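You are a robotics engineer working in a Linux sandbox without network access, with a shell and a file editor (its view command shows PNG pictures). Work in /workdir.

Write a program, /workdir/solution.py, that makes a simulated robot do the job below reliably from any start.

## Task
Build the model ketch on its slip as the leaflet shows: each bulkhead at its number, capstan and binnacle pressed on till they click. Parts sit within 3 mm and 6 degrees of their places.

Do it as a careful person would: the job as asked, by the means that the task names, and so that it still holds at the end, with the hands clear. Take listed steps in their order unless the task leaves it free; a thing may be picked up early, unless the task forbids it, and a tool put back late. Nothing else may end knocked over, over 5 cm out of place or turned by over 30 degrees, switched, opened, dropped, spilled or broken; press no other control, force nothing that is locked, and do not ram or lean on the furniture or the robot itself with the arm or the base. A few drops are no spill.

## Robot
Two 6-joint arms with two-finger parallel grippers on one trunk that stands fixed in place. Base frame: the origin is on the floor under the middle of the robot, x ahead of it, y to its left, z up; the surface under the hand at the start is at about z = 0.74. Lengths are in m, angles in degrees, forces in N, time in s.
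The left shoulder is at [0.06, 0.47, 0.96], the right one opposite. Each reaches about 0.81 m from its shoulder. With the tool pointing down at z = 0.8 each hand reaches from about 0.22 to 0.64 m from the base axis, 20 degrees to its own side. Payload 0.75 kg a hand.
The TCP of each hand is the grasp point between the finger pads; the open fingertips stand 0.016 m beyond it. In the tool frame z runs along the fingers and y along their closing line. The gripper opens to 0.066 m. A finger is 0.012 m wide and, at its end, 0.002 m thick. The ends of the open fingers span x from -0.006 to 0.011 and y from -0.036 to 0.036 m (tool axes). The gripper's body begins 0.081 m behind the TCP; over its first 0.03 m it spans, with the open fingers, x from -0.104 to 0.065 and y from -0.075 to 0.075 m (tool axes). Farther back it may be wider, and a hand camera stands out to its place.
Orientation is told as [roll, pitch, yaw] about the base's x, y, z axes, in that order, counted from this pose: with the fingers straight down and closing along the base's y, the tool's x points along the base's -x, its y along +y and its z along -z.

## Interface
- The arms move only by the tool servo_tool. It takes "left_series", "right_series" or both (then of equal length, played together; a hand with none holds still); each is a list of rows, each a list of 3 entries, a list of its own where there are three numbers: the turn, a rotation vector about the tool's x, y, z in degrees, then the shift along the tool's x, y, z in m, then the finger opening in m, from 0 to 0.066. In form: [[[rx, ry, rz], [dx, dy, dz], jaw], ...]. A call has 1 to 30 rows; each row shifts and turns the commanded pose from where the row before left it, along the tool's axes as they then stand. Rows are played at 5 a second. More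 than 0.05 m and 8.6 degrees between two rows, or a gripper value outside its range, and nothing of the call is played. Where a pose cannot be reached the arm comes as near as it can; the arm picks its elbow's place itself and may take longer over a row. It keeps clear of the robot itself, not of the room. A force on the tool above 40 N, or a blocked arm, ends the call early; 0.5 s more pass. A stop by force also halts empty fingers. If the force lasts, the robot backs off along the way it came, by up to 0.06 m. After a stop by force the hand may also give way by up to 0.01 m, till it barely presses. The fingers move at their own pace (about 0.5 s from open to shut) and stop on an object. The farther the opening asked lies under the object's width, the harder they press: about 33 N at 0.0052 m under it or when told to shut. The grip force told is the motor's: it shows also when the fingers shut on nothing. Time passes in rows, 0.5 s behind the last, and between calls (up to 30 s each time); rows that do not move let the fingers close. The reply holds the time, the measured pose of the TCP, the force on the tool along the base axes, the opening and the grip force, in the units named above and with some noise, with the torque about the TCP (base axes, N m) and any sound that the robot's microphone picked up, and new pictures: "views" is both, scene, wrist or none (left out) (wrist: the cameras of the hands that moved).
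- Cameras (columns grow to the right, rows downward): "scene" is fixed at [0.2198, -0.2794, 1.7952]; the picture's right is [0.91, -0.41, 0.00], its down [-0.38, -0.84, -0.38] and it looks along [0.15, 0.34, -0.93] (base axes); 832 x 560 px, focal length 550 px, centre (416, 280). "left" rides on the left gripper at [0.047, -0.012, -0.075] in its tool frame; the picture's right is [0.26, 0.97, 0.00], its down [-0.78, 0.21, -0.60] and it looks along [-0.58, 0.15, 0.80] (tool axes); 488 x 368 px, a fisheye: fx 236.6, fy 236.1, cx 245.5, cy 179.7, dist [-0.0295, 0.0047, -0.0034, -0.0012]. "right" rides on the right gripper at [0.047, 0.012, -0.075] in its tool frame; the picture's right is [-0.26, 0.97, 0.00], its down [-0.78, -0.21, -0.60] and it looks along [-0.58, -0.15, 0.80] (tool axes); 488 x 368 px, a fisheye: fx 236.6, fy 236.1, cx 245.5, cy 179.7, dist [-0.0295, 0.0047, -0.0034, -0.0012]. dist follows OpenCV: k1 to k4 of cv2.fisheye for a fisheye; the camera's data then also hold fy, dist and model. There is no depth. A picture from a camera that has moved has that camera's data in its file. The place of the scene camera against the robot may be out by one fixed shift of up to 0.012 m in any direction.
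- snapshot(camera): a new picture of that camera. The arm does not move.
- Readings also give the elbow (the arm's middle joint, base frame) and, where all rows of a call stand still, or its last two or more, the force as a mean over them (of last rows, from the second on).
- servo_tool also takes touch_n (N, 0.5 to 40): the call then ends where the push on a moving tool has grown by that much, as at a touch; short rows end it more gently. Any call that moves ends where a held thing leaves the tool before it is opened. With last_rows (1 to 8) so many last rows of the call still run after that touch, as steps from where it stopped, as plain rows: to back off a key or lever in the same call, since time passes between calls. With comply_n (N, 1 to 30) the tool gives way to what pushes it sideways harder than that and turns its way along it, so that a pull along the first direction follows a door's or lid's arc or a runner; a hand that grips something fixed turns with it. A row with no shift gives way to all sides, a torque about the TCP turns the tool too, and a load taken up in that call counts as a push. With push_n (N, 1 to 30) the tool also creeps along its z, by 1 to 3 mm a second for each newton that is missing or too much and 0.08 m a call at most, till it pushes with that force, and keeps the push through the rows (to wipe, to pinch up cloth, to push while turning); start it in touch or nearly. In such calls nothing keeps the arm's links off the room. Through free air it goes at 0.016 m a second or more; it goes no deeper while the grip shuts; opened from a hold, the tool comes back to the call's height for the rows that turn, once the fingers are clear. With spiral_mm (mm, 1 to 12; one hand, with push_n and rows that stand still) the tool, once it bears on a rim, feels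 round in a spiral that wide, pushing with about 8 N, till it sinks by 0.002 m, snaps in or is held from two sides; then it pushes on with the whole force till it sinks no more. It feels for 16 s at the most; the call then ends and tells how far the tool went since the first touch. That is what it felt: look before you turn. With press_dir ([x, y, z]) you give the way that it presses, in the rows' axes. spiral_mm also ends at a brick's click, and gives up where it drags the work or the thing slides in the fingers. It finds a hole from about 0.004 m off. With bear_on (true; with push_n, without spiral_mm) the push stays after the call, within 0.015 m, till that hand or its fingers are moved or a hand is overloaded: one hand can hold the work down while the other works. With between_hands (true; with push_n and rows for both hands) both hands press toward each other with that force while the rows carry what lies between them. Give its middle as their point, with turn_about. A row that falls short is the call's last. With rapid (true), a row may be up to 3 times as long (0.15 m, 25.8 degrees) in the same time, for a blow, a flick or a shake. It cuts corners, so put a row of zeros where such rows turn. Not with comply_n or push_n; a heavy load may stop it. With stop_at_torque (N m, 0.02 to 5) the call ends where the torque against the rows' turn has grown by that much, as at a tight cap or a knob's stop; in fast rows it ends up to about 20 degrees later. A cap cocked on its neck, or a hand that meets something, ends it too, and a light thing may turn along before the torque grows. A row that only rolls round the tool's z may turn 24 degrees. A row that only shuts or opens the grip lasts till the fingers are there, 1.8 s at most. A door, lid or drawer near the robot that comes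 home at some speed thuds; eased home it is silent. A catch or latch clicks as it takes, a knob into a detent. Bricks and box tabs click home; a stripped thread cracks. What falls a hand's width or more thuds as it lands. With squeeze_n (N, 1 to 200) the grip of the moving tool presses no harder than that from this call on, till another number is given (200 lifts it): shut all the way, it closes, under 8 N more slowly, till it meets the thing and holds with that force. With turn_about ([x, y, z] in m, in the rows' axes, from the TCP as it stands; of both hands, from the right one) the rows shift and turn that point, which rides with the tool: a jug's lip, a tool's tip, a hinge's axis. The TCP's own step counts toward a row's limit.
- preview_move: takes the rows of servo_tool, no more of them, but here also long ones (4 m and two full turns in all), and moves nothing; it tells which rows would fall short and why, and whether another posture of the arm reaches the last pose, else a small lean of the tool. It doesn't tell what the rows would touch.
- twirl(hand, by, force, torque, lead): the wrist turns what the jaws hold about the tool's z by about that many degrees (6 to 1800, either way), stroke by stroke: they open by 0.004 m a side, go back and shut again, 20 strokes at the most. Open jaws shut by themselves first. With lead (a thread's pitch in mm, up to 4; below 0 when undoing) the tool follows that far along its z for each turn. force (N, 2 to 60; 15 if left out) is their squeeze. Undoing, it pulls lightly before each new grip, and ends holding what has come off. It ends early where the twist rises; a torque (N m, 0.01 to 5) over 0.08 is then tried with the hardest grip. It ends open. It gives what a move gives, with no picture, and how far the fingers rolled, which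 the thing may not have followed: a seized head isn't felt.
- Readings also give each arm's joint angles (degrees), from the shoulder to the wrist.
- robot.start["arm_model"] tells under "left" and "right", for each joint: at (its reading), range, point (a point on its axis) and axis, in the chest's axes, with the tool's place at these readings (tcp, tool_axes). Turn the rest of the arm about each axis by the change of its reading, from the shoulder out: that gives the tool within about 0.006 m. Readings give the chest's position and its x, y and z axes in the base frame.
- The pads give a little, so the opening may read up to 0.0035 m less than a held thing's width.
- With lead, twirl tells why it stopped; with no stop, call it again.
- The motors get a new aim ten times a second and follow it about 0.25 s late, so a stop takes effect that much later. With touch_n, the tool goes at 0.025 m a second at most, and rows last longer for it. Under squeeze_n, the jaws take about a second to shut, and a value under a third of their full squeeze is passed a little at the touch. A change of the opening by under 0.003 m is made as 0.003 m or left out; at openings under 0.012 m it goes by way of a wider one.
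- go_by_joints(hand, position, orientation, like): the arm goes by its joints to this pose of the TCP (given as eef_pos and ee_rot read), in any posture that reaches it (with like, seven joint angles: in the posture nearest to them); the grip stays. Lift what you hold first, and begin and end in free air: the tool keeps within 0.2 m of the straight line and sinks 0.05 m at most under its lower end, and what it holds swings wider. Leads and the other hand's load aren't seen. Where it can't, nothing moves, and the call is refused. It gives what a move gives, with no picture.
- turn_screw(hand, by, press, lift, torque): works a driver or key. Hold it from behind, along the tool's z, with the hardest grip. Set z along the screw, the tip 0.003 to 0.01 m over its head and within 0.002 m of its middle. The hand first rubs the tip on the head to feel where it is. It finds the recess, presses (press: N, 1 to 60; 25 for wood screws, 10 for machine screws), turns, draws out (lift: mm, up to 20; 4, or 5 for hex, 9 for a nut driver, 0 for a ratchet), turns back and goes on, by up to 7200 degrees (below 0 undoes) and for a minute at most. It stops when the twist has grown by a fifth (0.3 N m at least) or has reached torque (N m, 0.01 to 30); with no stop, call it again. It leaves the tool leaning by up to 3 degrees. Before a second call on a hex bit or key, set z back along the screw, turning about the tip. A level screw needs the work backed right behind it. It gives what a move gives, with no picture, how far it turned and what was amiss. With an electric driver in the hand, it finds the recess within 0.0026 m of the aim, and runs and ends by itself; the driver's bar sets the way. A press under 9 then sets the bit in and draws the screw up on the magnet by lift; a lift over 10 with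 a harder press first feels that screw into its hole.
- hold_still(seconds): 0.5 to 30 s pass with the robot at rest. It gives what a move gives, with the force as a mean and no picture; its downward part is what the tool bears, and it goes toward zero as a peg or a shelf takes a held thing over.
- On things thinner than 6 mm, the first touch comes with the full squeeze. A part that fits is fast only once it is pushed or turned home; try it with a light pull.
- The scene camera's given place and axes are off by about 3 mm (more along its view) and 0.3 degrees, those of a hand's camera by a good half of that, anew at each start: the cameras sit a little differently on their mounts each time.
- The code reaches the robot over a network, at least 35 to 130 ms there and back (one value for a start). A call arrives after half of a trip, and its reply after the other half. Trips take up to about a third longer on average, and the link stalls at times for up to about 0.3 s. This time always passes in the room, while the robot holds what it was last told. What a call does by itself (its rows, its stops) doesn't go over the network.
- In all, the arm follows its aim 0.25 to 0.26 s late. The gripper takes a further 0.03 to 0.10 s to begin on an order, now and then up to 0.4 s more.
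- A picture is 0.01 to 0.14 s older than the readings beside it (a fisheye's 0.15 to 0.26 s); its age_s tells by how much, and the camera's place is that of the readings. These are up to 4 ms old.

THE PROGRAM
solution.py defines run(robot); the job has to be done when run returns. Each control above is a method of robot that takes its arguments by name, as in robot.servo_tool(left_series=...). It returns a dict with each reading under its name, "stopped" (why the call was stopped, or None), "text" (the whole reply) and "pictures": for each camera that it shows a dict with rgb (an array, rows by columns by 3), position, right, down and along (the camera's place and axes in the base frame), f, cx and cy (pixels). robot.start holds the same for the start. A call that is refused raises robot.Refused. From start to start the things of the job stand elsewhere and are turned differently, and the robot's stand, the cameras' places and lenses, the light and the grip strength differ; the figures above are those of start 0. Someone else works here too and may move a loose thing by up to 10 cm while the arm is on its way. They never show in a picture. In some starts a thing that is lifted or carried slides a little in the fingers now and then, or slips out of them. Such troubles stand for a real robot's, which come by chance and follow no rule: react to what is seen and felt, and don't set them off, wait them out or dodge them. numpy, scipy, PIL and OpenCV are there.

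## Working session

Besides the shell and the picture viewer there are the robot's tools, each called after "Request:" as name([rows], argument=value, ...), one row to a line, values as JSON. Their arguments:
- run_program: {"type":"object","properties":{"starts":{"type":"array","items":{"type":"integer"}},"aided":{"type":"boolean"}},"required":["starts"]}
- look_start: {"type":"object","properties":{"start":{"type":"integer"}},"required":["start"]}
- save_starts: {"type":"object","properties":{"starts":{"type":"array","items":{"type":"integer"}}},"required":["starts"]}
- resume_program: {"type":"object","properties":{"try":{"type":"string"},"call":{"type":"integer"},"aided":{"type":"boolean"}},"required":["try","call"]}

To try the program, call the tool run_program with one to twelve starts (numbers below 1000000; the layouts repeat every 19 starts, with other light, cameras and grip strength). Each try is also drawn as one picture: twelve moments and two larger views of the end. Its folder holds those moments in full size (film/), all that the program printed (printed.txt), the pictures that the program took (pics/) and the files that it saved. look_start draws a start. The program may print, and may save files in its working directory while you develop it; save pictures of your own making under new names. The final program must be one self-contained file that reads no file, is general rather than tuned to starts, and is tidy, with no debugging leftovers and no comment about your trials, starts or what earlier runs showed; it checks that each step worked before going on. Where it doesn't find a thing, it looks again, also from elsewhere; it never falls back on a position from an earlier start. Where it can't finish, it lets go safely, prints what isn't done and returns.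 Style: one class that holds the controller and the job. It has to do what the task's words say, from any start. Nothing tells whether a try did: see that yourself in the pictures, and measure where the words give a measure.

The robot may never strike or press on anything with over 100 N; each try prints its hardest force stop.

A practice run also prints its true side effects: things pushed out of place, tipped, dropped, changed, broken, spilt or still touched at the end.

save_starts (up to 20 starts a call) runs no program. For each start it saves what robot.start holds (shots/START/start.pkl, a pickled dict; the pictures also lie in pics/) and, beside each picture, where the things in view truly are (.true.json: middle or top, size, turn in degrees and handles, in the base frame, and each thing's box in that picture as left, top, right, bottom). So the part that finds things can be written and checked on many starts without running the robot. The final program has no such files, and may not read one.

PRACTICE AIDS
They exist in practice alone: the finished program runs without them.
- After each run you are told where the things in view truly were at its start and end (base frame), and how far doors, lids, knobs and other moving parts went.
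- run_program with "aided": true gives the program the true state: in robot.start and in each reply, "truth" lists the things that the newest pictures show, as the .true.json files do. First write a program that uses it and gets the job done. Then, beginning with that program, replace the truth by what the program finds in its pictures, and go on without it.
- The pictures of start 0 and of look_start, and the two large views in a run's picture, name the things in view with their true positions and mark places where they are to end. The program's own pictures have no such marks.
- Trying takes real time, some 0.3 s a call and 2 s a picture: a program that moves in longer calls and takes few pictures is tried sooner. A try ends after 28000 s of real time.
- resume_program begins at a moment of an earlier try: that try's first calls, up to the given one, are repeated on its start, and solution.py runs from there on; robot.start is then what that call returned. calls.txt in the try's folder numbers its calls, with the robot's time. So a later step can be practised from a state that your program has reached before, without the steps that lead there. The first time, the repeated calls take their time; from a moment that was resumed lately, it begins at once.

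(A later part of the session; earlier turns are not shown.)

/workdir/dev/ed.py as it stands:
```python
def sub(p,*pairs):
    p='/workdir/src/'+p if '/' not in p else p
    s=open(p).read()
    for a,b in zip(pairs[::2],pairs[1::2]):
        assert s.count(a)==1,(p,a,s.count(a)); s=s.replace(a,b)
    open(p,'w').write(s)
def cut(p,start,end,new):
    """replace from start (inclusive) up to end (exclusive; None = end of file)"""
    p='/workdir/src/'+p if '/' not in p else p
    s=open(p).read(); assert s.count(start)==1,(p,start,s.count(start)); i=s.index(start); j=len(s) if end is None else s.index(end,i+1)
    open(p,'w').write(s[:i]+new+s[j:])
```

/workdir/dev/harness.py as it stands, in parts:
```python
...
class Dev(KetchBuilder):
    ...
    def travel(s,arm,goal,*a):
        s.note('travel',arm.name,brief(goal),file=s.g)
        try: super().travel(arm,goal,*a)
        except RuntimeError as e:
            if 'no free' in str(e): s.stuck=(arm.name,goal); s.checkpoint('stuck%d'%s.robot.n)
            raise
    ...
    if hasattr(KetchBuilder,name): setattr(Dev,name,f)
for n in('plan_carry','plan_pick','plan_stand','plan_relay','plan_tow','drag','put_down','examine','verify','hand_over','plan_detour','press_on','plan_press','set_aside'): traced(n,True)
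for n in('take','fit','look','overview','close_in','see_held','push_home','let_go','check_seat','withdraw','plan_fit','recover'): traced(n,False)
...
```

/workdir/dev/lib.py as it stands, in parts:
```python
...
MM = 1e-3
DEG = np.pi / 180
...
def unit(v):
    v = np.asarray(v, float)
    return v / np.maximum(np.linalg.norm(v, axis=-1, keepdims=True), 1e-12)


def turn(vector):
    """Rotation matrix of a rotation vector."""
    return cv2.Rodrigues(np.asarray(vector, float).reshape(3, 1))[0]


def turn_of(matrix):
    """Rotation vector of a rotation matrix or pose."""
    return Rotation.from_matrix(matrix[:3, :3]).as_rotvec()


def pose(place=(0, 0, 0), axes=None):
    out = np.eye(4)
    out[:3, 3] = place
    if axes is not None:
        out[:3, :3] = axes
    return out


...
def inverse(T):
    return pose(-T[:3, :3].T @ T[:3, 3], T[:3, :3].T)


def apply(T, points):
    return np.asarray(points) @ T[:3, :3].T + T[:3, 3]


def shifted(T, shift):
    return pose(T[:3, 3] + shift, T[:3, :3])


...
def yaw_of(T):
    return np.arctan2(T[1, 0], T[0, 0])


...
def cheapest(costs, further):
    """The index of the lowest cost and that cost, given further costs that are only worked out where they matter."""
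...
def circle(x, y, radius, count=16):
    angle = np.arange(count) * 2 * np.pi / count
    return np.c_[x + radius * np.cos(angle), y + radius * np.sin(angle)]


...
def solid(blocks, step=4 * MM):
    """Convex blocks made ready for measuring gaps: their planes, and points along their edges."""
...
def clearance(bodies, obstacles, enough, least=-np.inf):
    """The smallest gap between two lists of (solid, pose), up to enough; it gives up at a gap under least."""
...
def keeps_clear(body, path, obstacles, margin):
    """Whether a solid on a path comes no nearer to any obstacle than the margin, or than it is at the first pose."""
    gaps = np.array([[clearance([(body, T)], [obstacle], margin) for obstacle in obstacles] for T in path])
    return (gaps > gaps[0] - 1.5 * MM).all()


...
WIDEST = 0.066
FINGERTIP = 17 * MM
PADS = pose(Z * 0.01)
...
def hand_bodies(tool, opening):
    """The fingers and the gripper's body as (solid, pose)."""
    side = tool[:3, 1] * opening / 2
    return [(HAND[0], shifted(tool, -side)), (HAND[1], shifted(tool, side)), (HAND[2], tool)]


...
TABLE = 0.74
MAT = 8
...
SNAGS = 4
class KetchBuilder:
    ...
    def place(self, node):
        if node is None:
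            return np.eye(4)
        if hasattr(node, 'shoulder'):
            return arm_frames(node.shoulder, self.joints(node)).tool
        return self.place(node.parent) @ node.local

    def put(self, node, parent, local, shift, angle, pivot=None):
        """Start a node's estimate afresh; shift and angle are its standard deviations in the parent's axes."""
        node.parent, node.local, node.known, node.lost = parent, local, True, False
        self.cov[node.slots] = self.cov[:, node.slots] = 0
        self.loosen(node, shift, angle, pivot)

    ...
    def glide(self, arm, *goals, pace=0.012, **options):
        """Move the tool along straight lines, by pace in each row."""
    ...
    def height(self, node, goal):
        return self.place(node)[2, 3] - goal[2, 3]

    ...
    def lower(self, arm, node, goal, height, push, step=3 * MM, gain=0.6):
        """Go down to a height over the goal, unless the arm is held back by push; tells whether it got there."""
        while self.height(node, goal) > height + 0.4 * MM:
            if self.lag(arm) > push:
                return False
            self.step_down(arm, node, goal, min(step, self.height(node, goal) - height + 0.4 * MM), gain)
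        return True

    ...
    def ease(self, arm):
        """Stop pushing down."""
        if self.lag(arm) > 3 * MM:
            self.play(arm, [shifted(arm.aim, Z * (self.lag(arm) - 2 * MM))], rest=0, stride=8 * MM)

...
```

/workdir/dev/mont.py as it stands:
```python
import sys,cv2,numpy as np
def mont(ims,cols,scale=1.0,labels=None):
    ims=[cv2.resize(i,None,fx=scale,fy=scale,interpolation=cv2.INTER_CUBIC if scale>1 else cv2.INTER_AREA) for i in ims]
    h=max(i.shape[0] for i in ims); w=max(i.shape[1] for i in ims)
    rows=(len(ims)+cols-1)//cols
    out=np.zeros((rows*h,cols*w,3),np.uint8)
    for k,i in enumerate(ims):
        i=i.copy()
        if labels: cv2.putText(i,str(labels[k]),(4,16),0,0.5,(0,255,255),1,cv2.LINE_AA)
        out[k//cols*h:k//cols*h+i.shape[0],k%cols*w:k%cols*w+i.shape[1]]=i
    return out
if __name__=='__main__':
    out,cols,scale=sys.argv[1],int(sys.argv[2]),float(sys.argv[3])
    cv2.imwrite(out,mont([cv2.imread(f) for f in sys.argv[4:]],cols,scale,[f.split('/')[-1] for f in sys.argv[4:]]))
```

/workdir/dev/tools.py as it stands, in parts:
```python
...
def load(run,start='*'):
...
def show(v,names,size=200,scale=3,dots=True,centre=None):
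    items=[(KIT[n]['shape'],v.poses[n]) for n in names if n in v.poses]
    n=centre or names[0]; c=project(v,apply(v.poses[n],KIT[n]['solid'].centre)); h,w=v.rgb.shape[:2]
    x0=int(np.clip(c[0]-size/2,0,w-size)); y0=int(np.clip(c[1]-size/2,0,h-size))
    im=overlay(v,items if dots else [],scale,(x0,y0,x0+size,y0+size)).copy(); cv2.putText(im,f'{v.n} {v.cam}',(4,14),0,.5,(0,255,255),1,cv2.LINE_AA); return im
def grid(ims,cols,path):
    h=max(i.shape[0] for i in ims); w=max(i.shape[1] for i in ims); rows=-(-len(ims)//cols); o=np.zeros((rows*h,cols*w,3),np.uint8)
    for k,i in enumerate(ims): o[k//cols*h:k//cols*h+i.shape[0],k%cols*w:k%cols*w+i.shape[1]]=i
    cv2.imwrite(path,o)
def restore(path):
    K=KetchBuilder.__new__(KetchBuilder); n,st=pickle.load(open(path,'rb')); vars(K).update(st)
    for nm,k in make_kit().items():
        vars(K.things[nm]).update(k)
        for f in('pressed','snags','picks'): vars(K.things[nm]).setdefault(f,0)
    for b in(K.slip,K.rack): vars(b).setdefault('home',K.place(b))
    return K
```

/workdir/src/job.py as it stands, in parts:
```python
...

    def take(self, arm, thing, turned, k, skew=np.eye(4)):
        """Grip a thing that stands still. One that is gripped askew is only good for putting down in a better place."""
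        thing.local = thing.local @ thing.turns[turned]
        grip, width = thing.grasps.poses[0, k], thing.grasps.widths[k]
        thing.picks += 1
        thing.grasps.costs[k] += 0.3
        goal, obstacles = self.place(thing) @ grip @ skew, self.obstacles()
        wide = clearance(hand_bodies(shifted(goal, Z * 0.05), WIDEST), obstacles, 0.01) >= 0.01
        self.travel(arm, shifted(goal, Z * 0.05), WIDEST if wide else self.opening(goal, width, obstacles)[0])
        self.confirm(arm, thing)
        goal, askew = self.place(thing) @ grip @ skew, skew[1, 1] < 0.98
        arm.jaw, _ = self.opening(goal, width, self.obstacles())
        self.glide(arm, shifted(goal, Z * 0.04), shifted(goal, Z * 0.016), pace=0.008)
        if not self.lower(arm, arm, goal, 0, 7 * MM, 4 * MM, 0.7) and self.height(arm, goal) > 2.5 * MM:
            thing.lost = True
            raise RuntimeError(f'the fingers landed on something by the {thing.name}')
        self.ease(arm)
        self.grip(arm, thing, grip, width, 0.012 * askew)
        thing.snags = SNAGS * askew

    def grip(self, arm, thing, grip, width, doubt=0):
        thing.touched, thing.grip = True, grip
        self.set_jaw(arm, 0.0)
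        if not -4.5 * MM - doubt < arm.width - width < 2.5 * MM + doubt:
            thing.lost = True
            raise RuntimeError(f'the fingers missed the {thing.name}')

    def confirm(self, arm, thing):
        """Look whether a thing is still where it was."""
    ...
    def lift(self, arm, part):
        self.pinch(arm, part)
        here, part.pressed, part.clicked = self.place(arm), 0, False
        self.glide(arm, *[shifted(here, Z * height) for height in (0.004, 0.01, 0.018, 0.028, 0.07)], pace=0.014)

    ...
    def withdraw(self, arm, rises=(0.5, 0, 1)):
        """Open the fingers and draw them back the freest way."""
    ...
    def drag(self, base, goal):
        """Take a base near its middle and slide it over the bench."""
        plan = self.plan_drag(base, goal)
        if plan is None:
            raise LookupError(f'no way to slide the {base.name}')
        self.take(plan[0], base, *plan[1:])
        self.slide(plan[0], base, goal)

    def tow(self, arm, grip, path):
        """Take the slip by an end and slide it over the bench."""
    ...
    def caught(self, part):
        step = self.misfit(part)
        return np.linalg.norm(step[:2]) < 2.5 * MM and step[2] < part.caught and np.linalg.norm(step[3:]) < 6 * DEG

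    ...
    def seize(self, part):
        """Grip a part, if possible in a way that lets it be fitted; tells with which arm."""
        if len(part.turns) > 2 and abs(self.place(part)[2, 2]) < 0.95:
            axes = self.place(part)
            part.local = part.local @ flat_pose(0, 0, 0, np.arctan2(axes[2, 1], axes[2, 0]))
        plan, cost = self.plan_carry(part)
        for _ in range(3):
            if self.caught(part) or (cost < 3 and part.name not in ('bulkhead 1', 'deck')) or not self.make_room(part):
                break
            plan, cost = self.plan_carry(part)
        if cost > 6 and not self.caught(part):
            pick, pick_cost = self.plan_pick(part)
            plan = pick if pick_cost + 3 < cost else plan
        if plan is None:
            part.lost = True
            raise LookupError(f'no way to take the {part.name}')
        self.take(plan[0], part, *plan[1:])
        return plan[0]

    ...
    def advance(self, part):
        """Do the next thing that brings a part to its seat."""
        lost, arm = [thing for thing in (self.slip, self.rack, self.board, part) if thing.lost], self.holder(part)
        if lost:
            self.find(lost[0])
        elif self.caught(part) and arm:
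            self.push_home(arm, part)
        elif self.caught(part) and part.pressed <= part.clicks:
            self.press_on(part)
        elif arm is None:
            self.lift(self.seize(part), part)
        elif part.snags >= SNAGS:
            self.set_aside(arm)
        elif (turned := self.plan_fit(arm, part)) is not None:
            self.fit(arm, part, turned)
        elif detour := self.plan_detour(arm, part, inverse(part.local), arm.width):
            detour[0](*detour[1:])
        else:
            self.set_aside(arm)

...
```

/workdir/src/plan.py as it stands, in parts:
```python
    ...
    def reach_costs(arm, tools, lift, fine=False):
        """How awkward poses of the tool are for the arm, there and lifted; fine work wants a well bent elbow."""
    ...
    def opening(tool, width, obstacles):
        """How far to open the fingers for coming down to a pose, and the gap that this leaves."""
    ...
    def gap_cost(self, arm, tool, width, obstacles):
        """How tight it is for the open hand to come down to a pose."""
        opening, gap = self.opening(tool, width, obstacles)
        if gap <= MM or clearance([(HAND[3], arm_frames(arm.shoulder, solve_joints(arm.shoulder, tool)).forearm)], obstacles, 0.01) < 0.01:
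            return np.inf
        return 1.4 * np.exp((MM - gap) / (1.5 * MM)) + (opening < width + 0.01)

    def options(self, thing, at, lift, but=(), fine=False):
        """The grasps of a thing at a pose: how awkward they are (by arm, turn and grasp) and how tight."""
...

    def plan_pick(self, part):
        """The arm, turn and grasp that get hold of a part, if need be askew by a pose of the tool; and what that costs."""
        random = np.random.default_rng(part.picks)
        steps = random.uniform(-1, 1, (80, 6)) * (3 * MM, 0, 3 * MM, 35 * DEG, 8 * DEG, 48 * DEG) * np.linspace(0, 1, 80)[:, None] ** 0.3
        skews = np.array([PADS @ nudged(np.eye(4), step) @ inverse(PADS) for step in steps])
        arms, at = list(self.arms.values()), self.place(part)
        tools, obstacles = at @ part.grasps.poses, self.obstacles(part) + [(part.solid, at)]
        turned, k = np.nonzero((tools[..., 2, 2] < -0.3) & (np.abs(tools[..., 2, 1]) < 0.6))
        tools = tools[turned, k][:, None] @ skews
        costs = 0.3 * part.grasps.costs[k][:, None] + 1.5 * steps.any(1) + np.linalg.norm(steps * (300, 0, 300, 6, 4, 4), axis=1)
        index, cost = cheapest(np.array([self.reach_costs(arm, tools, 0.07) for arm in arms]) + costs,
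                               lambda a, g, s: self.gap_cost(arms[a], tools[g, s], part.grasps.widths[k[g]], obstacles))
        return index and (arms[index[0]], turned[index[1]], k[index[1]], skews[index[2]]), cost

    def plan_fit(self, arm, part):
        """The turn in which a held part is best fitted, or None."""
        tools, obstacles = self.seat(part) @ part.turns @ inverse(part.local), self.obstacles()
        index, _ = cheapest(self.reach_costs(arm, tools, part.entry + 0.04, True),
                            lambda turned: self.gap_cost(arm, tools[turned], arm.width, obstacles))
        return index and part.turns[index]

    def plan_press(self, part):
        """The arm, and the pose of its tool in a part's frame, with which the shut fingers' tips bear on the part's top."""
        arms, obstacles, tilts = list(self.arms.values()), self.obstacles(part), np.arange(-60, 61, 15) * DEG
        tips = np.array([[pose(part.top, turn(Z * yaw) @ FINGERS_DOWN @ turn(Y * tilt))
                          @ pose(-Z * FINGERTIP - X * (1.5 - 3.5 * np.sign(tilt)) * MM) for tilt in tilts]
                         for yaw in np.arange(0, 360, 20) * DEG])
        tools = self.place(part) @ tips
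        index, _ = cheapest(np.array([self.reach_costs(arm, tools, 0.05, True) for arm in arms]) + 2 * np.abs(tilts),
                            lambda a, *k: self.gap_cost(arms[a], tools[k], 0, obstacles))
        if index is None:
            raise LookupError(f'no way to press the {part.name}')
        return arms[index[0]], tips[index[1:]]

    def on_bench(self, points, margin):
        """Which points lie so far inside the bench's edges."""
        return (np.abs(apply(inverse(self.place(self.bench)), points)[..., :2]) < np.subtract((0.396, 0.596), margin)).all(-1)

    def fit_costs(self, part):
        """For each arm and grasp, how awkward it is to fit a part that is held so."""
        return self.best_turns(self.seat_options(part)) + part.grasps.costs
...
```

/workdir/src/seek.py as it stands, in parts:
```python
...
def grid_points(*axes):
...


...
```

```bash
cd /workdir && cat src/find.py && grep -n "^def \|^class " src/geo.py src/fit.py src/seek.py && sed -n '/checkpoint dinghy/,$p' runs/036_start228/log.txt | cut -c1-200 | head -50
```

```text
    # ------------------------------------------------------------ finding things

    def overview(self, choice=0):
        """A picture of the scene camera with the arms swung out of its way; a later choice swings them elsewhere."""
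        points = grid_points(np.arange(0.22, 0.65, 0.03), np.arange(-0.55, 0.6, 0.03), [TABLE])
        postures = [REST] + [UPRIGHT + np.r_[waist, 0, 0, 0, 0, 0] * DEG for waist in (-30, -60, -90)]
        eye = Record(pose=self.place(self.scene), screens=[])
        for arm in self.arms.values():
            free = [in_sight(eye, points, self.screens(arm, q)).mean() + 0.04 * q[0] for q in postures]
            q = postures[np.argsort(free)[-1 - choice]]
            if not arm.held and np.abs(self.joints(arm) - q).max() > 8 * DEG:
                self.travel(arm, q)
        view = self.snap(self.scene)
        self.set_screens(view)
        return view

    def look(self, point, things=(), sights=(), ranges=(0.15, 0.2), arms=None):
        """A picture of a place from the nearest free hand that can take one."""
        arms = arms or sorted(self.arms.values(), key=lambda arm: np.linalg.norm(arm.shoulder - point))
        for ranges, arm in product((ranges, (0.24, 0.29, 0.35, 0.42)), arms):
            q = None if arm.held else self.viewpoint(arm, point, things, sights, ranges)
            if q is not None:
                self.travel(arm, q, WIDEST)
                view = self.snap(arm.camera)
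                view.sight = self.sight(arm.camera, point)
                self.set_screens(view)
                self.observe(view, *self.landmarks(point)[:None if arm.calibrated else 1])
                return view
        raise RuntimeError('no camera has a place to look from')

    def landmarks(self, point):
        """The bases near a point, the nearest first."""
        bases = [(np.linalg.norm(self.middle(base) - point), base) for base in (self.slip, self.rack, self.board) if not base.lost]
        return [base for distance, base in sorted(bases, key=lambda pair: pair[0]) if distance < 0.33]

    def find(self, thing, views=()):
        """Search for a thing until it is measured again: in the pictures at hand, then in new ones from more and more places."""
        locate = self.locate_bench if thing is self.bench else self.locate_part if thing.host else self.locate_base
        places = [self.middle(thing)[:2]] * thing.known + [(0.4, y) for y in (-0.4, -0.15, 0.15, 0.4)]
        looks = [partial(self.look, np.r_[place, TABLE + 0.03], ranges=(0.26, 0.32)) for place in places if self.arms['left'].calibrated]
        thing.refuted = []
        for look in [None] * bool(views) + [self.overview, *looks, partial(self.overview, 1)]:
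            try:
                if locate(thing, *([look()] if look else views)):
                    return
            except RuntimeError as trouble:
                print(f'looking for the {thing.name}: {trouble}')
                thing.lost = True
        raise LookupError(f'the {thing.name} is nowhere to be seen')

    def locate_bench(self, bench, view):
        """The bench stands square in front of the robot."""
        spread = play_of((0.025, 0.07, 0), Z * 0.5 * DEG)
        fits = [seek_shape(view, bench.shape, flat_pose(x, 0.05, TABLE, 0), spread) for x in np.arange(0.55, 0.81, 0.05)]
        scores = coat_scores([view], bench.coats, np.array([fit.pose for fit in fits]))
        fit = fits[np.argmax(scores + [fit.merit for fit in fits])]
        if fit.share > 0.3:
            self.put(bench, None, fit.pose, (0.015, 0.015, 0.3 * MM), (0.05 * DEG, 0.05 * DEG, DEG))
            self.measure(view, bench, 0.3)
        return not bench.lost

    def bench_points(self, view, height):
        """Points at a height over that part of the bench where the view can show loose things."""
        points = grid_points(np.arange(0.1, 0.85, 0.004), np.arange(-0.65, 0.7, 0.004), [TABLE + height])
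        x, y, _ = apply(inverse(self.place(self.bench)), points).T
        near = np.linalg.norm(points - view.pose[:3, 3], axis=1) < (0.45 if view.fisheye else 2)
        return points[(-0.4 < x) & (x < np.where(np.abs(y) < 0.27, -0.05, 0.08)) & (np.abs(y) < 0.595) & near]

    def key_spots(self, views, thing, key, points, count):
        taken = [apply(self.place(other), c.corners) for other in self.known(thing, self.bench) if not other.lost
                 for c in other.coats if alike(c.colour, key.colour)]
        return spots(views, key, points, taken, count) if len(points) else []

    def level_pose(self, view, thing, height):
        """Where one picture shows a big thing that stands level at a height over the bench, or None."""
        seeds = [poses_at(point, key, [np.eye(3)], 36) for key in thing.keys
                 for point in self.key_spots([view], thing, key, self.bench_points(view, height + key.centre[2]),
                                             90 if key.size > 0.1 else 6)]
        if not seeds:
            return None
        poses = np.array([poses[coat_scores([view], thing.coats, poses).argmax()] for poses in seeds])
        poses, _ = climb([view], thing, poses, play_of((0.012, 0.012, 0), Z * 4 * DEG), len(poses))
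        poses = poses[distinct(thing, poses, 0.02, 8 * DEG)[:6]]
        poses = poses if thing.twin is None else np.r_[poses, poses[:3] @ thing.twin]
        others = self.shapes(self.root(thing), *self.riders(self.root(thing)))
        fits = [seek_shape(view, thing.shape, T, play_of((0.012, 0.012, 2 * MM), Z * 2.5 * DEG), others, 2) for T in poses]
        scores = coat_scores([view], thing.coats, np.array([fit.pose for fit in fits]))
        best = np.argmax(scores + [fit.merit for fit in fits])
        return fits[best].pose if fits[best].share > 0.45 and scores[best] > 0.4 else None

    def nearby_pose(self, view, base):
        """Where one picture shows the edges of a base, or of the deck on it, around where it was; or None."""
        guide = self.deck if self.deck.parent is base else base
        place, spread = self.place(guide), play_of((0.02, 0.02, 2 * MM), Z * 4 * DEG)
        fits = [seek_shape(view, guide.shape, nudged(place, np.r_[x, y, 0, 0, 0, 3 * yaw]), spread, tries=2)
                for x, y, yaw in product((0, -0.06, 0.06), repeat=3)]
        fit = max(fits, key=lambda fit: fit.merit)
        return fit.pose @ inverse(place) @ self.place(base) if fit.share > 0.4 else None

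    def locate_base(self, base, view):
        """The slip's colours do not show under its deck. A rack keeps its way round."""
        T = None if self.deck.parent is base else self.level_pose(view, base, 0)
        if T is None and base.known:
            T = self.nearby_pose(view, base)
        if T is None:
            return False
        yaw = yaw_of(T) + np.pi * (base is self.rack and T[:3, 0] @ base.local[:3, 0] < 0)
        self.put(base, None, flat_pose(*T[:2, 3], TABLE, yaw), (0.015, 0.015, 0.3 * MM), (0.1 * DEG, 0.1 * DEG, 2 * DEG))
        self.shows(view, base)
        return not self.arms['left'].calibrated or self.verify(base)

    def take_stock(self, view, base):
        """Tell which part stands in which place of a base, by the colours that this picture and the earlier ones show."""
        parts = [part for part in self.parts if part.store == base.name]
        if parts:
            base.stock += np.array([coat_scores([view], part.keys, self.place(base) @ base.places) for part in parts])
            for k, place in zip(*linear_sum_assignment(base.stock, maximize=True)):
                self.put(parts[k], base, base.places[place], (0.6 * MM, 1.5 * MM, 0.5 * MM), DEG)
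                parts[k].lost = base.stock[k, place] < 0.2

    def guess_usual(self, view, part):
        """Suppose a part to be in its store, in its seat or lying level, if the picture suggests it."""
        base, host = self.things.get(part.store), self.things[part.host]
        others = [other.local[:3, 3] for other in self.known(part) if other.parent is base and not other.lost]
        places = [(base, place) for place in (base.places if base else ())
                  if not any(np.linalg.norm(place[:3, 3] - other) < 0.01 for other in others)]
        places += [(host, part.seat)] * (self.slip is self.root(host) and part.touched)
        if places:
            scores = coat_scores([view], part.coats, np.array([self.place(parent) @ local for parent, local in places]))
            if scores.max() > 0.15:
                self.put(part, *places[scores.argmax()], (0.6 * MM, 1.5 * MM, 0.5 * MM + 4 * MM * part.touched), DEG)
                return True
        T = self.level_pose(view, part, MAT * MM) if part is self.deck else None
        if T is not None:
            self.put(part, None, T, (0.01, 0.01, 3 * MM), 1.5 * DEG)
            self.measure(view, part)
        return T is not None

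    def verify(self, thing):
        """Measure a thing from two sides; it counts as lost unless it shows."""
        sights, seen = [], []
        for _ in range(2):
            view = self.look(self.middle(thing), [thing], sights)
            sights.append(view.sight)
            seen.append(self.shows(view, thing))
        thing.lost = seen.count(True) <= seen.count(False)
        return not thing.lost

    def shows(self, view, thing):
        """Whether a picture shows a thing's edges and colours where it is supposed to be (None: out of sight)."""
        if self.deck.parent is thing:
            seen = self.observe(view, self.deck)
            return seen['slip'] or seen['deck']
        return self.observe(view, thing)[thing.name] and (thing.host is None or self.looks_like(view, thing))

    def looks_like(self, view, part):
        """Whether a picture shows a part's colours at its place, and not rather those of another part from its store."""
        place = self.place(part)[None]
        rivals = [coat_scores([view], other.keys, place)[0] for other in self.parts if other.store == part.store == 'rack']
        return bool(coat_scores([view], part.coats, place)[0] > 0.15
                    and coat_scores([view], part.keys, place)[0] + 0.25 > max(rivals, default=-1))

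    def likely_places(self, view, part):
        """Where a picture suggests that a part lies, as (score, view, key, pose); parts are laid out on their board."""
        found, others = [], self.shapes(part)
        for key in part.keys:
            for point in self.key_spots([view], part, key, self.bench_points(view, 0.018), 10):
                poses = poses_at(point, key, part.stances[:, :3, :3], 16)
                poses, scores = climb([view], part, poses, play_of((3 * MM, 3 * MM, 0), Z * 10 * DEG), 4)
                around = project(view, point + grid_points(*[np.linspace(-1, 1, 12) * (key.size + 0.025)] * 2, [0]))
                clutter = np.max([sample(colour_map(view, colour), around) for colour in (key.colour, 'yellow')], 0).mean()
                covered = not in_sight(view, np.array([[*point[:2], TABLE + 0.01]]), others)[0]
                astray = (np.abs(apply(inverse(self.place(self.board)), point)[:2]) > (0.21, 0.2)).any()
                doubt = 1.5 * max(clutter - (key.size / (key.size + 0.025)) ** 2 / 4, 0) + 0.3 * covered
                if scores[0] - doubt > 0.2:
                    uppermost = max(part.keys, key=lambda key: key.area * np.maximum(key.normals @ poses[0, 2, :3], 0).mean())
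                    found.append((scores[0] - doubt - 0.5 * (astray and not part.touched), view, uppermost, poses[0]))
        return found

    def locate_part(self, part, *views):
        if self.guess_usual(views[0], part) and self.verify(part):
            return True
        places = [place for view in views for place in self.likely_places(view, part)]
        for _, view, key, T in sorted(places, key=lambda place: -place[0])[:2 + len(views)]:
            point = apply(T, key.centre)
            if sum(np.linalg.norm(point - other) < 0.02 for other in part.refuted) < 2:
                part.refuted.append(point)
                if self.examine(view, part, key, T):
                    return True
        part.known = False
        return False

    def examine(self, first, part, key, T):
        """Look from two sides at what a first picture suggested, and fit the part there in any attitude."""
        point, views = apply(T, key.centre), []
        back = unit(first.pose[:3, 3] - point)
        around = grid_points(*[np.arange(-0.018, 0.019, 0.003)] * 2, [0])
        for heights in (np.arange(-0.018, 0.13 if part.touched else 0.03, 0.003), np.arange(-0.018, 0.019, 0.003)):
            self.put(part, None, shifted(T, point - apply(T, key.centre)), 0.01, 10 * DEG)
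            part.lost = True
            views.append(self.look(point, [part], [view.sight for view in views]))
            points = (point + around[:, None] + np.outer(heights, back / back[2])).reshape(-1, 3)
            found = self.key_spots([first, *views][-2:], part, key, points[points[:, 2] > TABLE], 1)
            if not found:
                return False
            point = found[0]
        fit = any_attitude(views, part, key, point, self.shapes(part))
        solids = [(base.solid, self.place(base)) for base in (self.slip, self.rack, self.board) if not base.lost]
        sunk = max(TABLE - apply(fit.pose, part.solid.points)[:, 2].min(), -clearance([(part.solid, fit.pose)], solids, 0))
        if fit.share > 0.33 and fit.score > min(0.35, 0.6 - fit.share / 2) and sunk < 6 * MM:
            self.put(part, None, fit.pose, 2 * MM, 4 * DEG)
            seen = self.measure(views[1], part, max(0.4, 1 - 1.2 * fit.share)).good
            part.lost = not (seen and any(self.looks_like(view, part) for view in views))
        return not part.lost

    def survey(self):
        """Find everything, and calibrate each arm by looking at the two bases nearest to it."""
        bases, views = [self.slip, self.board, self.rack], [self.overview()]
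        for base in [self.bench] + bases:
            self.find(base, views)
            self.take_stock(views[0], base)
        self.guess_usual(views[0], self.deck)
        for arm in self.arms.values():
            for base in sorted(bases, key=lambda base: np.linalg.norm(self.middle(base) - arm.shoulder))[1::-1]:
                sights = []
                for _ in range(2):
                    view = self.look(self.middle(base), [base], sights, (0.2, 0.26), [arm])
                    self.take_stock(view, base)
                    sights.append(view.sight)
                    views += [view] * (base is self.board)
            arm.calibrated = True
        for base in bases:
            base.home = self.place(base)
        for part in self.parts:
            if part.lost:
                with suppress(LookupError):
                    self.find(part, views)

    @staticmethod
    def root(thing):
        """What a thing stands on in the end, short of the bench."""
        while thing.parent is not None and not hasattr(thing.parent, 'shoulder'):
            thing = thing.parent
        return thing
src/geo.py:19:def unit(v):
src/geo.py:24:def turn(vector):
src/geo.py:29:def turn_of(matrix):
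src/geo.py:34:def pose(place=(0, 0, 0), axes=None):
src/geo.py:42:def flat_pose(x, y, z, yaw):
src/geo.py:46:def inverse(T):
src/geo.py:50:def apply(T, points):
src/geo.py:54:def shifted(T, shift):
src/geo.py:58:def nudged(T, step):
src/geo.py:63:def difference(A, B):
src/geo.py:68:def yaw_of(T):
src/geo.py:72:def wrap(angle):
src/geo.py:76:def cheapest(costs, further):
src/geo.py:93:def block(points):
src/geo.py:102:def piece(a, b, n1, n2, sharp, blocks=()):
src/geo.py:109:def join(*pieces):
src/geo.py:114:def prism(outline, low, high, axes=(X, Y, Z), parts=None):
src/geo.py:129:def rectangle(x0, x1, y0, y1):
src/geo.py:133:def box(x0, x1, y0, y1, z0, z1):
src/geo.py:137:def circle(x, y, radius, count=16):
src/geo.py:142:def mark(outline, level, axes=(X, Y, Z)):
src/geo.py:149:def loft(rings, convex=False):
src/geo.py:163:def lathe(profile, x=0.0, y=0.0, count=24, convex=False):
src/geo.py:168:def screen(points):
src/geo.py:174:def hidden(shape, eye, points, slack=0.7 * MM):
src/geo.py:194:def solid(blocks, step=4 * MM):
src/geo.py:213:def clearance(bodies, obstacles, enough, least=-np.inf):
src/geo.py:233:def keeps_clear(body, path, obstacles, margin):
src/geo.py:241:def make_view(picture):
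src/geo.py:253:def bend(view, angle):
src/geo.py:258:def project(view, points):
src/geo.py:267:def pixel_rays(view, pixels):
src/geo.py:277:def in_picture(view, pixels, margin=4):
src/geo.py:285:def sample(image, pixels):
src/geo.py:294:def in_sight(view, points, others=()):
src/geo.py:303:def edge_points(view, shape, T, others=(), spacing=4.0, apart=2.2):
src/geo.py:334:def edge_profiles(view, pixels, normal, reach):
src/geo.py:343:def find_edges(view, pixels, normal, reach):
src/fit.py:5:def edge_rows(view, T, points, normal):
src/fit.py:13:def fit_shape(views, shape, T, spread, others=(), reaches=(5, 3, 2), prior=None, spacing=4.0):
src/fit.py:41:def edge_maps(view, width):
src/fit.py:56:def edge_scores(view, maps, seen, normal):
src/fit.py:65:def seek_shape(view, shape, T, spread, others=(), tries=4, spacing=4.0, draws=3000):
src/fit.py:96:def swing(T, pivot, shift, angle):
src/fit.py:104:def match_shape(view, shape, T, spread, others=()):
src/seek.py:16:def alike(first, second):
src/seek.py:21:def grid_points(*axes):
src/seek.py:25:def balance(view):
src/seek.py:40:def colour_map(view, colour):
src/seek.py:50:def spots(views, key, points, taken, count):
src/seek.py:70:def coat_scores(views, coats, poses):
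src/seek.py:96:def scatter(thing, poses, spread, random):
src/seek.py:104:def climb(views, thing, poses, spread, keep):
src/seek.py:116:def distinct(thing, poses, shift, angle):
src/seek.py:127:def poses_at(point, key, tips, count):
src/seek.py:138:def play_of(shift, angle):
src/seek.py:143:def recognise(views, thing, poses, spread, others):
src/seek.py:166:def any_attitude(views, thing, key, point, others):
src/seek.py:180:def any_slide(views, thing, tool, grip, others):
src/seek.py:190:def astray(T, goal):
src/seek.py:195:def aim_off(tries):
[652] == checkpoint dinghy
[652] plan_carry dinghy -> [None inf] 0.1s
[652] plan_pick dinghy -> [[right 0 94 (0.002 -0.005 0.002 y7 t27)] 9.39] 1.9s
[662] TROUBLE RuntimeError('the fingers missed the dinghy')
[668] examine rec dinghy rec (0.647 -0.271 0.766 y-9 t0)
[675] found dinghy (0.657 -0.272 0.742 y168 t1) [1.5 8.1 1.8] 5s
[675] plan_carry dinghy -> [None inf] 0.5s
[675] plan_pick dinghy -> [[right 0 80 (0.003 -0.003 -0.000 y16 t19)] 6.84] 3.8s
[684] TROUBLE RuntimeError('the fingers missed the dinghy')
[689] examine rec dinghy rec (0.671 -0.297 0.766 y-50 t0)
[695] found dinghy (0.682 -0.298 0.742 y-49 t6) [2.6 8.8 2.2] 6s
[695] plan_carry dinghy -> [None inf] 0.2s
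[695] plan_pick dinghy -> [None inf] 2.0s
[695] TROUBLE LookupError('no way to take the dinghy')
[698] examine rec dinghy rec (0.671 -0.297 0.766 y-49 t0)
[703] found dinghy (0.682 -0.298 0.742 y-49 t7) [2.2 8.9 1.9] 6s
[703] plan_carry dinghy -> [None inf] 0.2s
[703] plan_pick dinghy -> [None inf] 1.9s
[703] TROUBLE LookupError('no way to take the dinghy')
[703] FAILED dinghy [ 361.2 -368.7 -101.7] [-1.6 -6.7 38. ] sim 1583 cpu 222
[703] home slip [-230.9  -14.3   -0.1] [-0.9  3.5  0. ]
[703] plan_tow (0.551 0.103 0.740 y-87 t0) -> [left (-0.160 0.000 0.055 y-0 t42) arr] 0.2s
[716] home slip [-121.1   19.1  -36.8] [-2.2  5.9 -0.1]
[716] plan_tow (0.551 0.103 0.740 y-87 t0) -> [right (0.165 0.000 0.104 y0 t20) arr] 0.2s
[730] home slip [-34.5 -14.8  -5.3] [-0.5  6.  -0.2]
[730] plan_tow (0.551 0.103 0.740 y-87 t0) -> [left (-0.160 0.000 0.055 y180 t42) arr] 0.2s
[743] home slip [-30.3  -5.9  -7.6] [-1.4  5.9 -0.2]
[743] plan_tow (0.551 0.103 0.740 y-87 t0) -> [right (0.168 0.000 0.102 y180 t40) arr] 0.1s
[757] UNDONE ['the dinghy is not in its place', 'the short mast is not in its place', 'the tall mast is not in its place']
[757] calls 757 pictures 125 sim 1730 real 2399 cpu 227
```

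```bash
cd /workdir/dev && cat > c64.py <<'E'
from tools import *
V=load(36,228)
ims=[]
for v in V:
    if v.n in (656,657,658,672,675) or (v.n<60 and hasattr(v,'fits') and 'dinghy' in v.fits):
        if hasattr(v,'poses') and 'dinghy' in v.poses: ims.append(show(v,['dinghy'],200,2,False))
print(len(ims)); grid(ims[:6],3,'../v/a.png')
E
python3 c64.py; grep -h "dinghy" ../runs/*_start0/log.txt ../runs/*_start19/log.txt ../runs/*_start209/log.txt 2>/dev/null | cut -c1-160 | tail -20
```

```text
3
[297] plan_pick dinghy -> [[right 0 78 (-0.000 -0.000 0.001 y5 t4)] 5.99] 3.3s
[297] plan_carry dinghy -> [None inf] 0.0s
[297] plan_carry dinghy -> [None inf] 0.0s
[297] plan_pick dinghy -> [[right 0 78 (-0.000 -0.000 0.001 y5 t4)] 5.99] 3.2s
[297] FAILED dinghy [ 237.5 -331.9 -101.2] [ 0.1 -2.4  5. ] sim 603 cpu 232
[36] examine rec dinghy rec (0.616 -0.266 0.766 y91 t0)
[42] found dinghy (0.629 -0.258 0.748 y-88 t25) [3.5 8.3 2.3] 4s
[633] == checkpoint dinghy
[633] plan_carry dinghy -> [None inf] 0.1s
[633] plan_carry dinghy -> [None inf] 0.1s
[633] plan_pick dinghy -> [[right 0 68 (0.002 -0.005 0.002 y7 t27)] 6.93] 1.8s
[642] TROUBLE RuntimeError('the fingers missed the dinghy')
[648] examine rec dinghy rec (0.645 -0.267 0.766 y154 t0)
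[654] found dinghy (0.655 -0.269 0.742 y145 t4) [3.2 8.4 1.5] 4s
[654] plan_carry dinghy -> [[right 0 26] 4.35] 0.3s
[654] plan_carry dinghy -> [[right 0 26] 4.35] 0.3s
[693] MOUNTED dinghy [0.1 0.1 0.6] [ 0.   0.1 -0.1] sim 1114 cpu 137
[38] examine rec dinghy rec (0.616 -0.265 0.766 y-91 t0)
[42] found dinghy (0.629 -0.257 0.747 y91 t24) [3.3 8.6 1. ] 4s
[46] ERRORS slip=6 rack=6 board=8 b1=6 b2=7 b3=6 b4=7 b5=6 b6=6 b7=7 deck=8 capstan=7 binnacle=9 cabin=5 dinghy=9 short mast=9 tall mast=10
```

View /workdir/v/a.png

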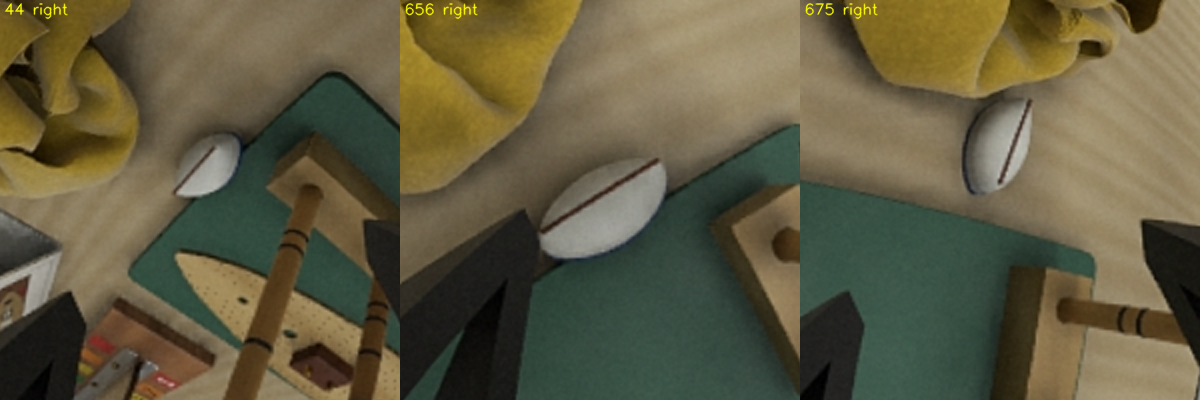

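```bash
cd /workdir && mkdir -p bak/ctx12 && cp src/* bak/ctx12/ && sed -n 72,92p src/geo.py && sed -n 194,238p src/geo.py && sed -n 186,197p src/seek.py
```

```text
def wrap(angle):
    return (angle + np.pi) % (2 * np.pi) - np.pi


def cheapest(costs, further):
    """The index of the lowest cost and that cost, given further costs that are only worked out where they matter."""
    found, best = None, np.inf
    for flat in np.argsort(costs, axis=None):
        index = np.unravel_index(flat, costs.shape)
        if costs[index] >= best:
            break
        total = costs[index] + further(*index)
        if total < best:
            found, best = index, total
    return found, best


# ---------------------------------------------------------------- shapes
# A shape is a list of edges (two ends, the normals of the two faces, sharp or not) to be matched with pictures,
# and a list of convex blocks that hide what lies behind them. Sizes are given in mm.

def solid(blocks, step=4 * MM):
    """Convex blocks made ready for measuring gaps: their planes, and points along their edges."""
    points = [b.corners for b in blocks]
    for b in blocks:
        hull = ConvexHull(b.corners)
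        normals = hull.equations[:, :3]
        face, k = np.nonzero(np.sum(normals[:, None] * normals[hull.neighbors], 2) < 0.9999)
        for p, q in zip(b.corners[hull.simplices[face, k - 1]], b.corners[hull.simplices[face, k - 2]]):
            points.append(np.linspace(p, q, min(int(np.linalg.norm(q - p) / step), 100) + 2))
    points = np.concatenate(points)
    low, high = points.min(0), points.max(0)
    points = points[np.unique(np.round(points / min(0.6 * step, 3 * MM)), axis=0, return_index=True)[1]]
    planes = [np.r_[np.c_[b.normals, b.offsets], sides[(sides[:, :3] @ b.normals.T).max(1) < 0.95]] for b in blocks
              for sides in [np.r_[np.c_[np.eye(3), -b.corners.max(0)], np.c_[-np.eye(3), b.corners.min(0)]]]]
    return Record(points=points, low=low, high=high, centre=(low + high) / 2, radius=np.linalg.norm(high - low) / 2,
                  normals=np.concatenate(planes)[:, :3], offsets=np.concatenate(planes)[:, 3],
                  starts=np.cumsum([0] + [len(some) for some in planes[:-1]]))


def clearance(bodies, obstacles, enough, least=-np.inf):
    """The smallest gap between two lists of (solid, pose), up to enough; it gives up at a gap under least."""
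    gap = enough
    centres = np.reshape([apply(B, b.centre) for b, B in obstacles], (-1, 3))
    radii = np.array([b.radius for b, _ in obstacles])
    for a, A in bodies:
        for k in np.flatnonzero(np.linalg.norm(centres - apply(A, a.centre), axis=1) < radii + a.radius + gap):
            b, B = obstacles[k]
            for body, other, T in ((b, a, inverse(B) @ A), (a, b, inverse(A) @ B)):
                points, reach = apply(T, other.points), max(gap, 0)
                points = points[((points > body.low - reach) & (points < body.high + reach)).all(1)]
                if not len(points):
                    continue
                heights = body.normals @ points.T + body.offsets[:, None]
                gap = min(gap, np.maximum.reduceat(heights, body.starts).min())
                if gap < least:
                    return gap
    return gap


def keeps_clear(body, path, obstacles, margin):
    """Whether a solid on a path comes no nearer to any obstacle than the margin, or than it is at the first pose."""
    gaps = np.array([[clearance([(body, T)], [obstacle], margin) for obstacle in obstacles] for T in path])
    return (gaps > gaps[0] - 1.5 * MM).all()


    poses = poses[distinct(thing, poses, 4 * MM, 8 * DEG)[:24]]
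    return recognise(views, thing, np.r_[poses, [tool @ grip]], play_of(2 * MM, 5 * DEG), others)


def astray(T, goal):
    """How far a base stands from a goal, with its turn counted as a length."""
    return np.linalg.norm(difference(T, goal) * (1, 1, 0, 0, 0, 0.12))


def aim_off(tries):
    """Where to aim beside the measured seat after so many tries that landed on its rim."""
    return (tries > 1) * 0.9 * MM * np.array([np.cos(2.4 * tries), np.sin(2.4 * tries), 0])
```

```bash
cd /workdir/dev && cat > p1.py <<'E'
from ed import *
cut('plan.py','    def plan_pick(self, part):','    def plan_fit(','''    def plan_pick(self, part):
        """The arm, turn and grasp that get hold of a part, if need be askew by a pose of the tool; and what that costs."""
        arms, at = list(self.arms.values()), self.place(part)
        tools, obstacles = at @ part.grasps.poses, self.obstacles(part) + [(part.solid, at)]
        turned, k = np.nonzero((tools[..., 2, 2] < -0.3) & (np.abs(tools[..., 2, 1]) < 0.6))
        tools, widths = tools[turned, k], part.grasps.widths[k]
        shares = np.random.default_rng(part.picks).uniform(-1, 1, (80, 5)) * np.linspace(0, 1, 80)[:, None] ** 0.3
        skews = np.reshape([skew_of(tool, width, share) for tool, width in zip(tools, widths) for share in shares], (-1, 80, 4, 4))
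        tools = tools[:, None] @ skews
        costs = 0.3 * part.grasps.costs[k][:, None] + 1.5 * shares.any(1) + np.linalg.norm(shares * (0.9, 0.9, 3.7, 0.6, 3.4), axis=1)
        index, cost = cheapest(np.array([self.reach_costs(arm, tools, 0.07) for arm in arms]) + costs,
                               lambda a, g, s: self.gap_cost(arms[a], tools[g, s], widths[g], obstacles))
        return index and (arms[index[0]], turned[index[1]], k[index[1]], skews[index[1:]]), cost

    def plan_rake(self, part):
        """The arm, the pose of its tool in a part's frame and the shift with which the fingertips push the part to a better
        place; or None. They go just over what the part lies on, or over a mat against which it leans."""
        arms, at, obstacles = list(self.arms.values()), self.place(part), self.obstacles(part)
        middle, points = self.middle(part), apply(at, part.solid.points)
        axes = Rotation.random(3000, np.random.default_rng(part.picks)).as_matrix()
        axes = axes[(axes[:, 2, 2] < -0.6) & (np.abs(axes[:, 2, 1]) < 0.25)]
        sag = (axes[:, 2] @ grid_points((-4, 7), (-9.5, 9.5), [17.5]).T).min(1) * MM - axes[:, 2, 2] * FINGERTIP
        floor, best, plan = max(points[:, 2].min(), TABLE), np.inf, None
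        for (x, y), rise in product(circle(0, 0, 1, 16), (2 * MM, (MAT + 2) * MM)):
            way = np.array([x, y, 0])
            path = [shifted(at, way * s + Z * rise) for s in np.arange(0, 0.071, 0.01)]
            if floor + rise > middle[2] + MM or not (self.on_bench(middle + way * 0.07, 0.05)
                                                     and keeps_clear(part.solid, path, obstacles, 4 * MM)):
                continue
            there = self.options(part, shifted(at, way * 0.05), 0.07)
            worth = min(cheapest(there.reach, there.tightness)[1], 8) + 50 * rise
            tips = middle - way * (((middle - points) @ way).max() + np.array([[[0.009]], [[0.016]]]))
            tools = np.tile(np.eye(4), (2, len(axes), 1, 1))
            tools[..., :3, :3] = axes
            tools[..., :3, 3] = tips * (1, 1, 0) + np.outer(floor + rise - sag, Z) - axes[:, :, 2] * FINGERTIP
            ends = tools + np.outer(np.r_[way * 0.06, 0], (0, 0, 0, 1))
            costs = np.array([np.maximum(*self.reach_costs(arm, np.array([tools, ends]), 0.05))
                              + 20 * np.linalg.norm(middle + way * 0.05 - arm.shoulder) for arm in arms])
            costs += worth + 2 * np.abs(axes[:, :, 1] @ way)

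            def crowding(a, *k):
                hands = [body for s in np.arange(0, 0.061, 0.015) for body in hand_bodies(shifted(tools[k], way * s + Z * 4 * MM), 0.014)]
                clear = clearance(hands, obstacles, 5 * MM, 5 * MM) >= 5 * MM
                return self.gap_cost(arms[a], tools[k], 0, obstacles + [(part.solid, at)]) if clear else np.inf

            index, cost = cheapest(np.where(costs < best, costs, np.inf), crowding)
            if cost < best:
                best, plan = cost, (arms[index[0]], inverse(at) @ tools[index[1:]], way * 0.06)
        return plan

''')
sub('seek.py','def aim_off(tries):','''def skew_of(tool, width, shares):
    """A change of a grasp, in the tool's frame, by shares of what leaves each finger at its side of a thing so wide."""
    up = tool[2, :3]
    turns = unit(np.cross(Y, up)) * min(6 * MM / width, 35 * DEG), Y * 8 * DEG, up * min(13 * MM / width, 48 * DEG)
    return PADS @ pose(np.array([shares[0], 0, shares[1]]) * 3 * MM, turn(shares[2:] @ turns)) @ inverse(PADS)


def aim_off(tries):''')
cut('job.py','    def take(self, arm, thing','    def grip(self','''    def reach_down(self, arm, thing, tool, width):
        """Bring the tool down to a pose in a thing's frame, with the fingers opened for a width."""
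        thing.picks += 1
        goal, obstacles = self.place(thing) @ tool, self.obstacles()
        wide = clearance(hand_bodies(shifted(goal, Z * 0.05), WIDEST), obstacles, 0.01) >= 0.01
        self.travel(arm, shifted(goal, Z * 0.05), WIDEST if wide else self.opening(goal, width, obstacles)[0])
        self.confirm(arm, thing)
        goal = self.place(thing) @ tool
        arm.jaw, _ = self.opening(goal, width, self.obstacles())
        self.glide(arm, shifted(goal, Z * 0.04), shifted(goal, Z * 0.016), pace=0.008)
        if not self.lower(arm, arm, goal, 0, 7 * MM, 4 * MM, 0.7) and self.height(arm, goal) > 2.5 * MM:
            thing.lost = True
            raise RuntimeError(f'the fingers landed on something by the {thing.name}')
        self.ease(arm)

    def take(self, arm, thing, turned, k, skew=np.eye(4)):
        """Grip a thing that stands still. One that is gripped askew is only good for putting down in a better place."""
        thing.local = thing.local @ thing.turns[turned]
        grip, width, askew = thing.grasps.poses[0, k], thing.grasps.widths[k], skew[1, 1] < 0.98
        thing.grasps.costs[k] += 0.3
        self.reach_down(arm, thing, grip @ skew, width)
        self.grip(arm, thing, grip, width, 0.012 * askew)
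        thing.snags = SNAGS * askew

    def rake(self, arm, part, tool, shift):
        """Set the fingertips down behind a part and push it along."""
        self.reach_down(arm, part, tool, 0)
        self.put(part, None, shifted(self.place(part), 0.8 * shift), 0.01, 10 * DEG)
        part.lost = part.touched = True
        self.glide(arm, shifted(self.place(arm), shift), pace=0.005)
        self.withdraw(arm, (1,))

''')
sub('job.py','''        """Grip a part, if possible in a way that lets it be fitted; tells with which arm."""''',
'''        """Pick a part up, if possible in a way that lets it be fitted; where it cannot be gripped, push it elsewhere."""''',
'''        if plan is None:
            part.lost = True
            raise LookupError(f'no way to take the {part.name}')
        self.take(plan[0], part, *plan[1:])
        return plan[0]
''','''        if plan:
            self.take(plan[0], part, *plan[1:])
            self.lift(plan[0], part)
        elif not self.caught(part) and (plan := self.plan_rake(part)):
            self.rake(plan[0], part, *plan[1:])
        else:
            part.lost = True
            raise LookupError(f'no way to take the {part.name}')
''','''            self.lift(self.seize(part), part)''','''            self.seize(part)''')
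sub('/workdir/dev/harness.py',"'plan_pick',","'plan_pick','plan_rake','rake',")
E
PYTHONPATH=. python3 p1.py && sh mk.sh && cat > c65.py <<'E'
from tools import *
K=restore('../runs/036_start228/cp_dinghy.pkl'); p=K.things['dinghy']
V=load(36,228); states=[[v for v in V if v.n==n][0].poses['dinghy'] for n in(656,675,695)]
print(K.place(K.board)[:3,3],yaw_of(K.place(K.board))/DEG,[K.place(K.things[n])[:3,3] for n in('short mast','tall mast')])
for at in states:
    p.local=at; p.parent=None
    print('state',at[:3,3],at[:3,2],yaw_of(at)/DEG)
    for picks in range(2):
        p.picks=picks
        t=time.time(); r,c=K.plan_pick(p); print(' pick',r and (r[0].name,r[1],r[2],turn_of(r[3][:3,:3])/DEG),c,'%.1fs'%(time.time()-t))
        t=time.time(); r=K.plan_rake(p); T=r and at@r[1]
        print(' rake',r and (r[0].name,apply(T,Z*FINGERTIP),T[:3,2],T[:3,1],r[2]),'%.1fs'%(time.time()-t))
E
python3 c65.py
```

```text
[ 0.458 -0.234  0.74 ] 0.5773520985655141 [array([ 0.543, -0.301,  0.748]), array([ 0.593, -0.301,  0.748])]
state [ 0.628 -0.259  0.748] [ 0.564 -0.019  0.826] -89.34528112562535
 pick None inf 3.7s
 rake None 2.9s
 pick None inf 3.6s
 rake None 2.5s
state [ 0.657 -0.272  0.742] [-0.008  0.012  1.   ] 168.4323504093491
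 pick ('right', np.int64(0), np.int64(80), array([-17.256,  -4.056,  17.773])) 7.500841934571363 5.7s
 rake None 0.6s
 pick ('right', np.int64(0), np.int64(80), array([-19.054,  -4.215,  14.307])) 7.590245681801906 6.4s
 rake None 0.5s
state [ 0.682 -0.298  0.742] [-0.106 -0.005  0.994] -48.558145666544775
 pick None inf 3.2s
 rake None 1.2s
 pick None inf 2.9s
 rake None 1.2s
```

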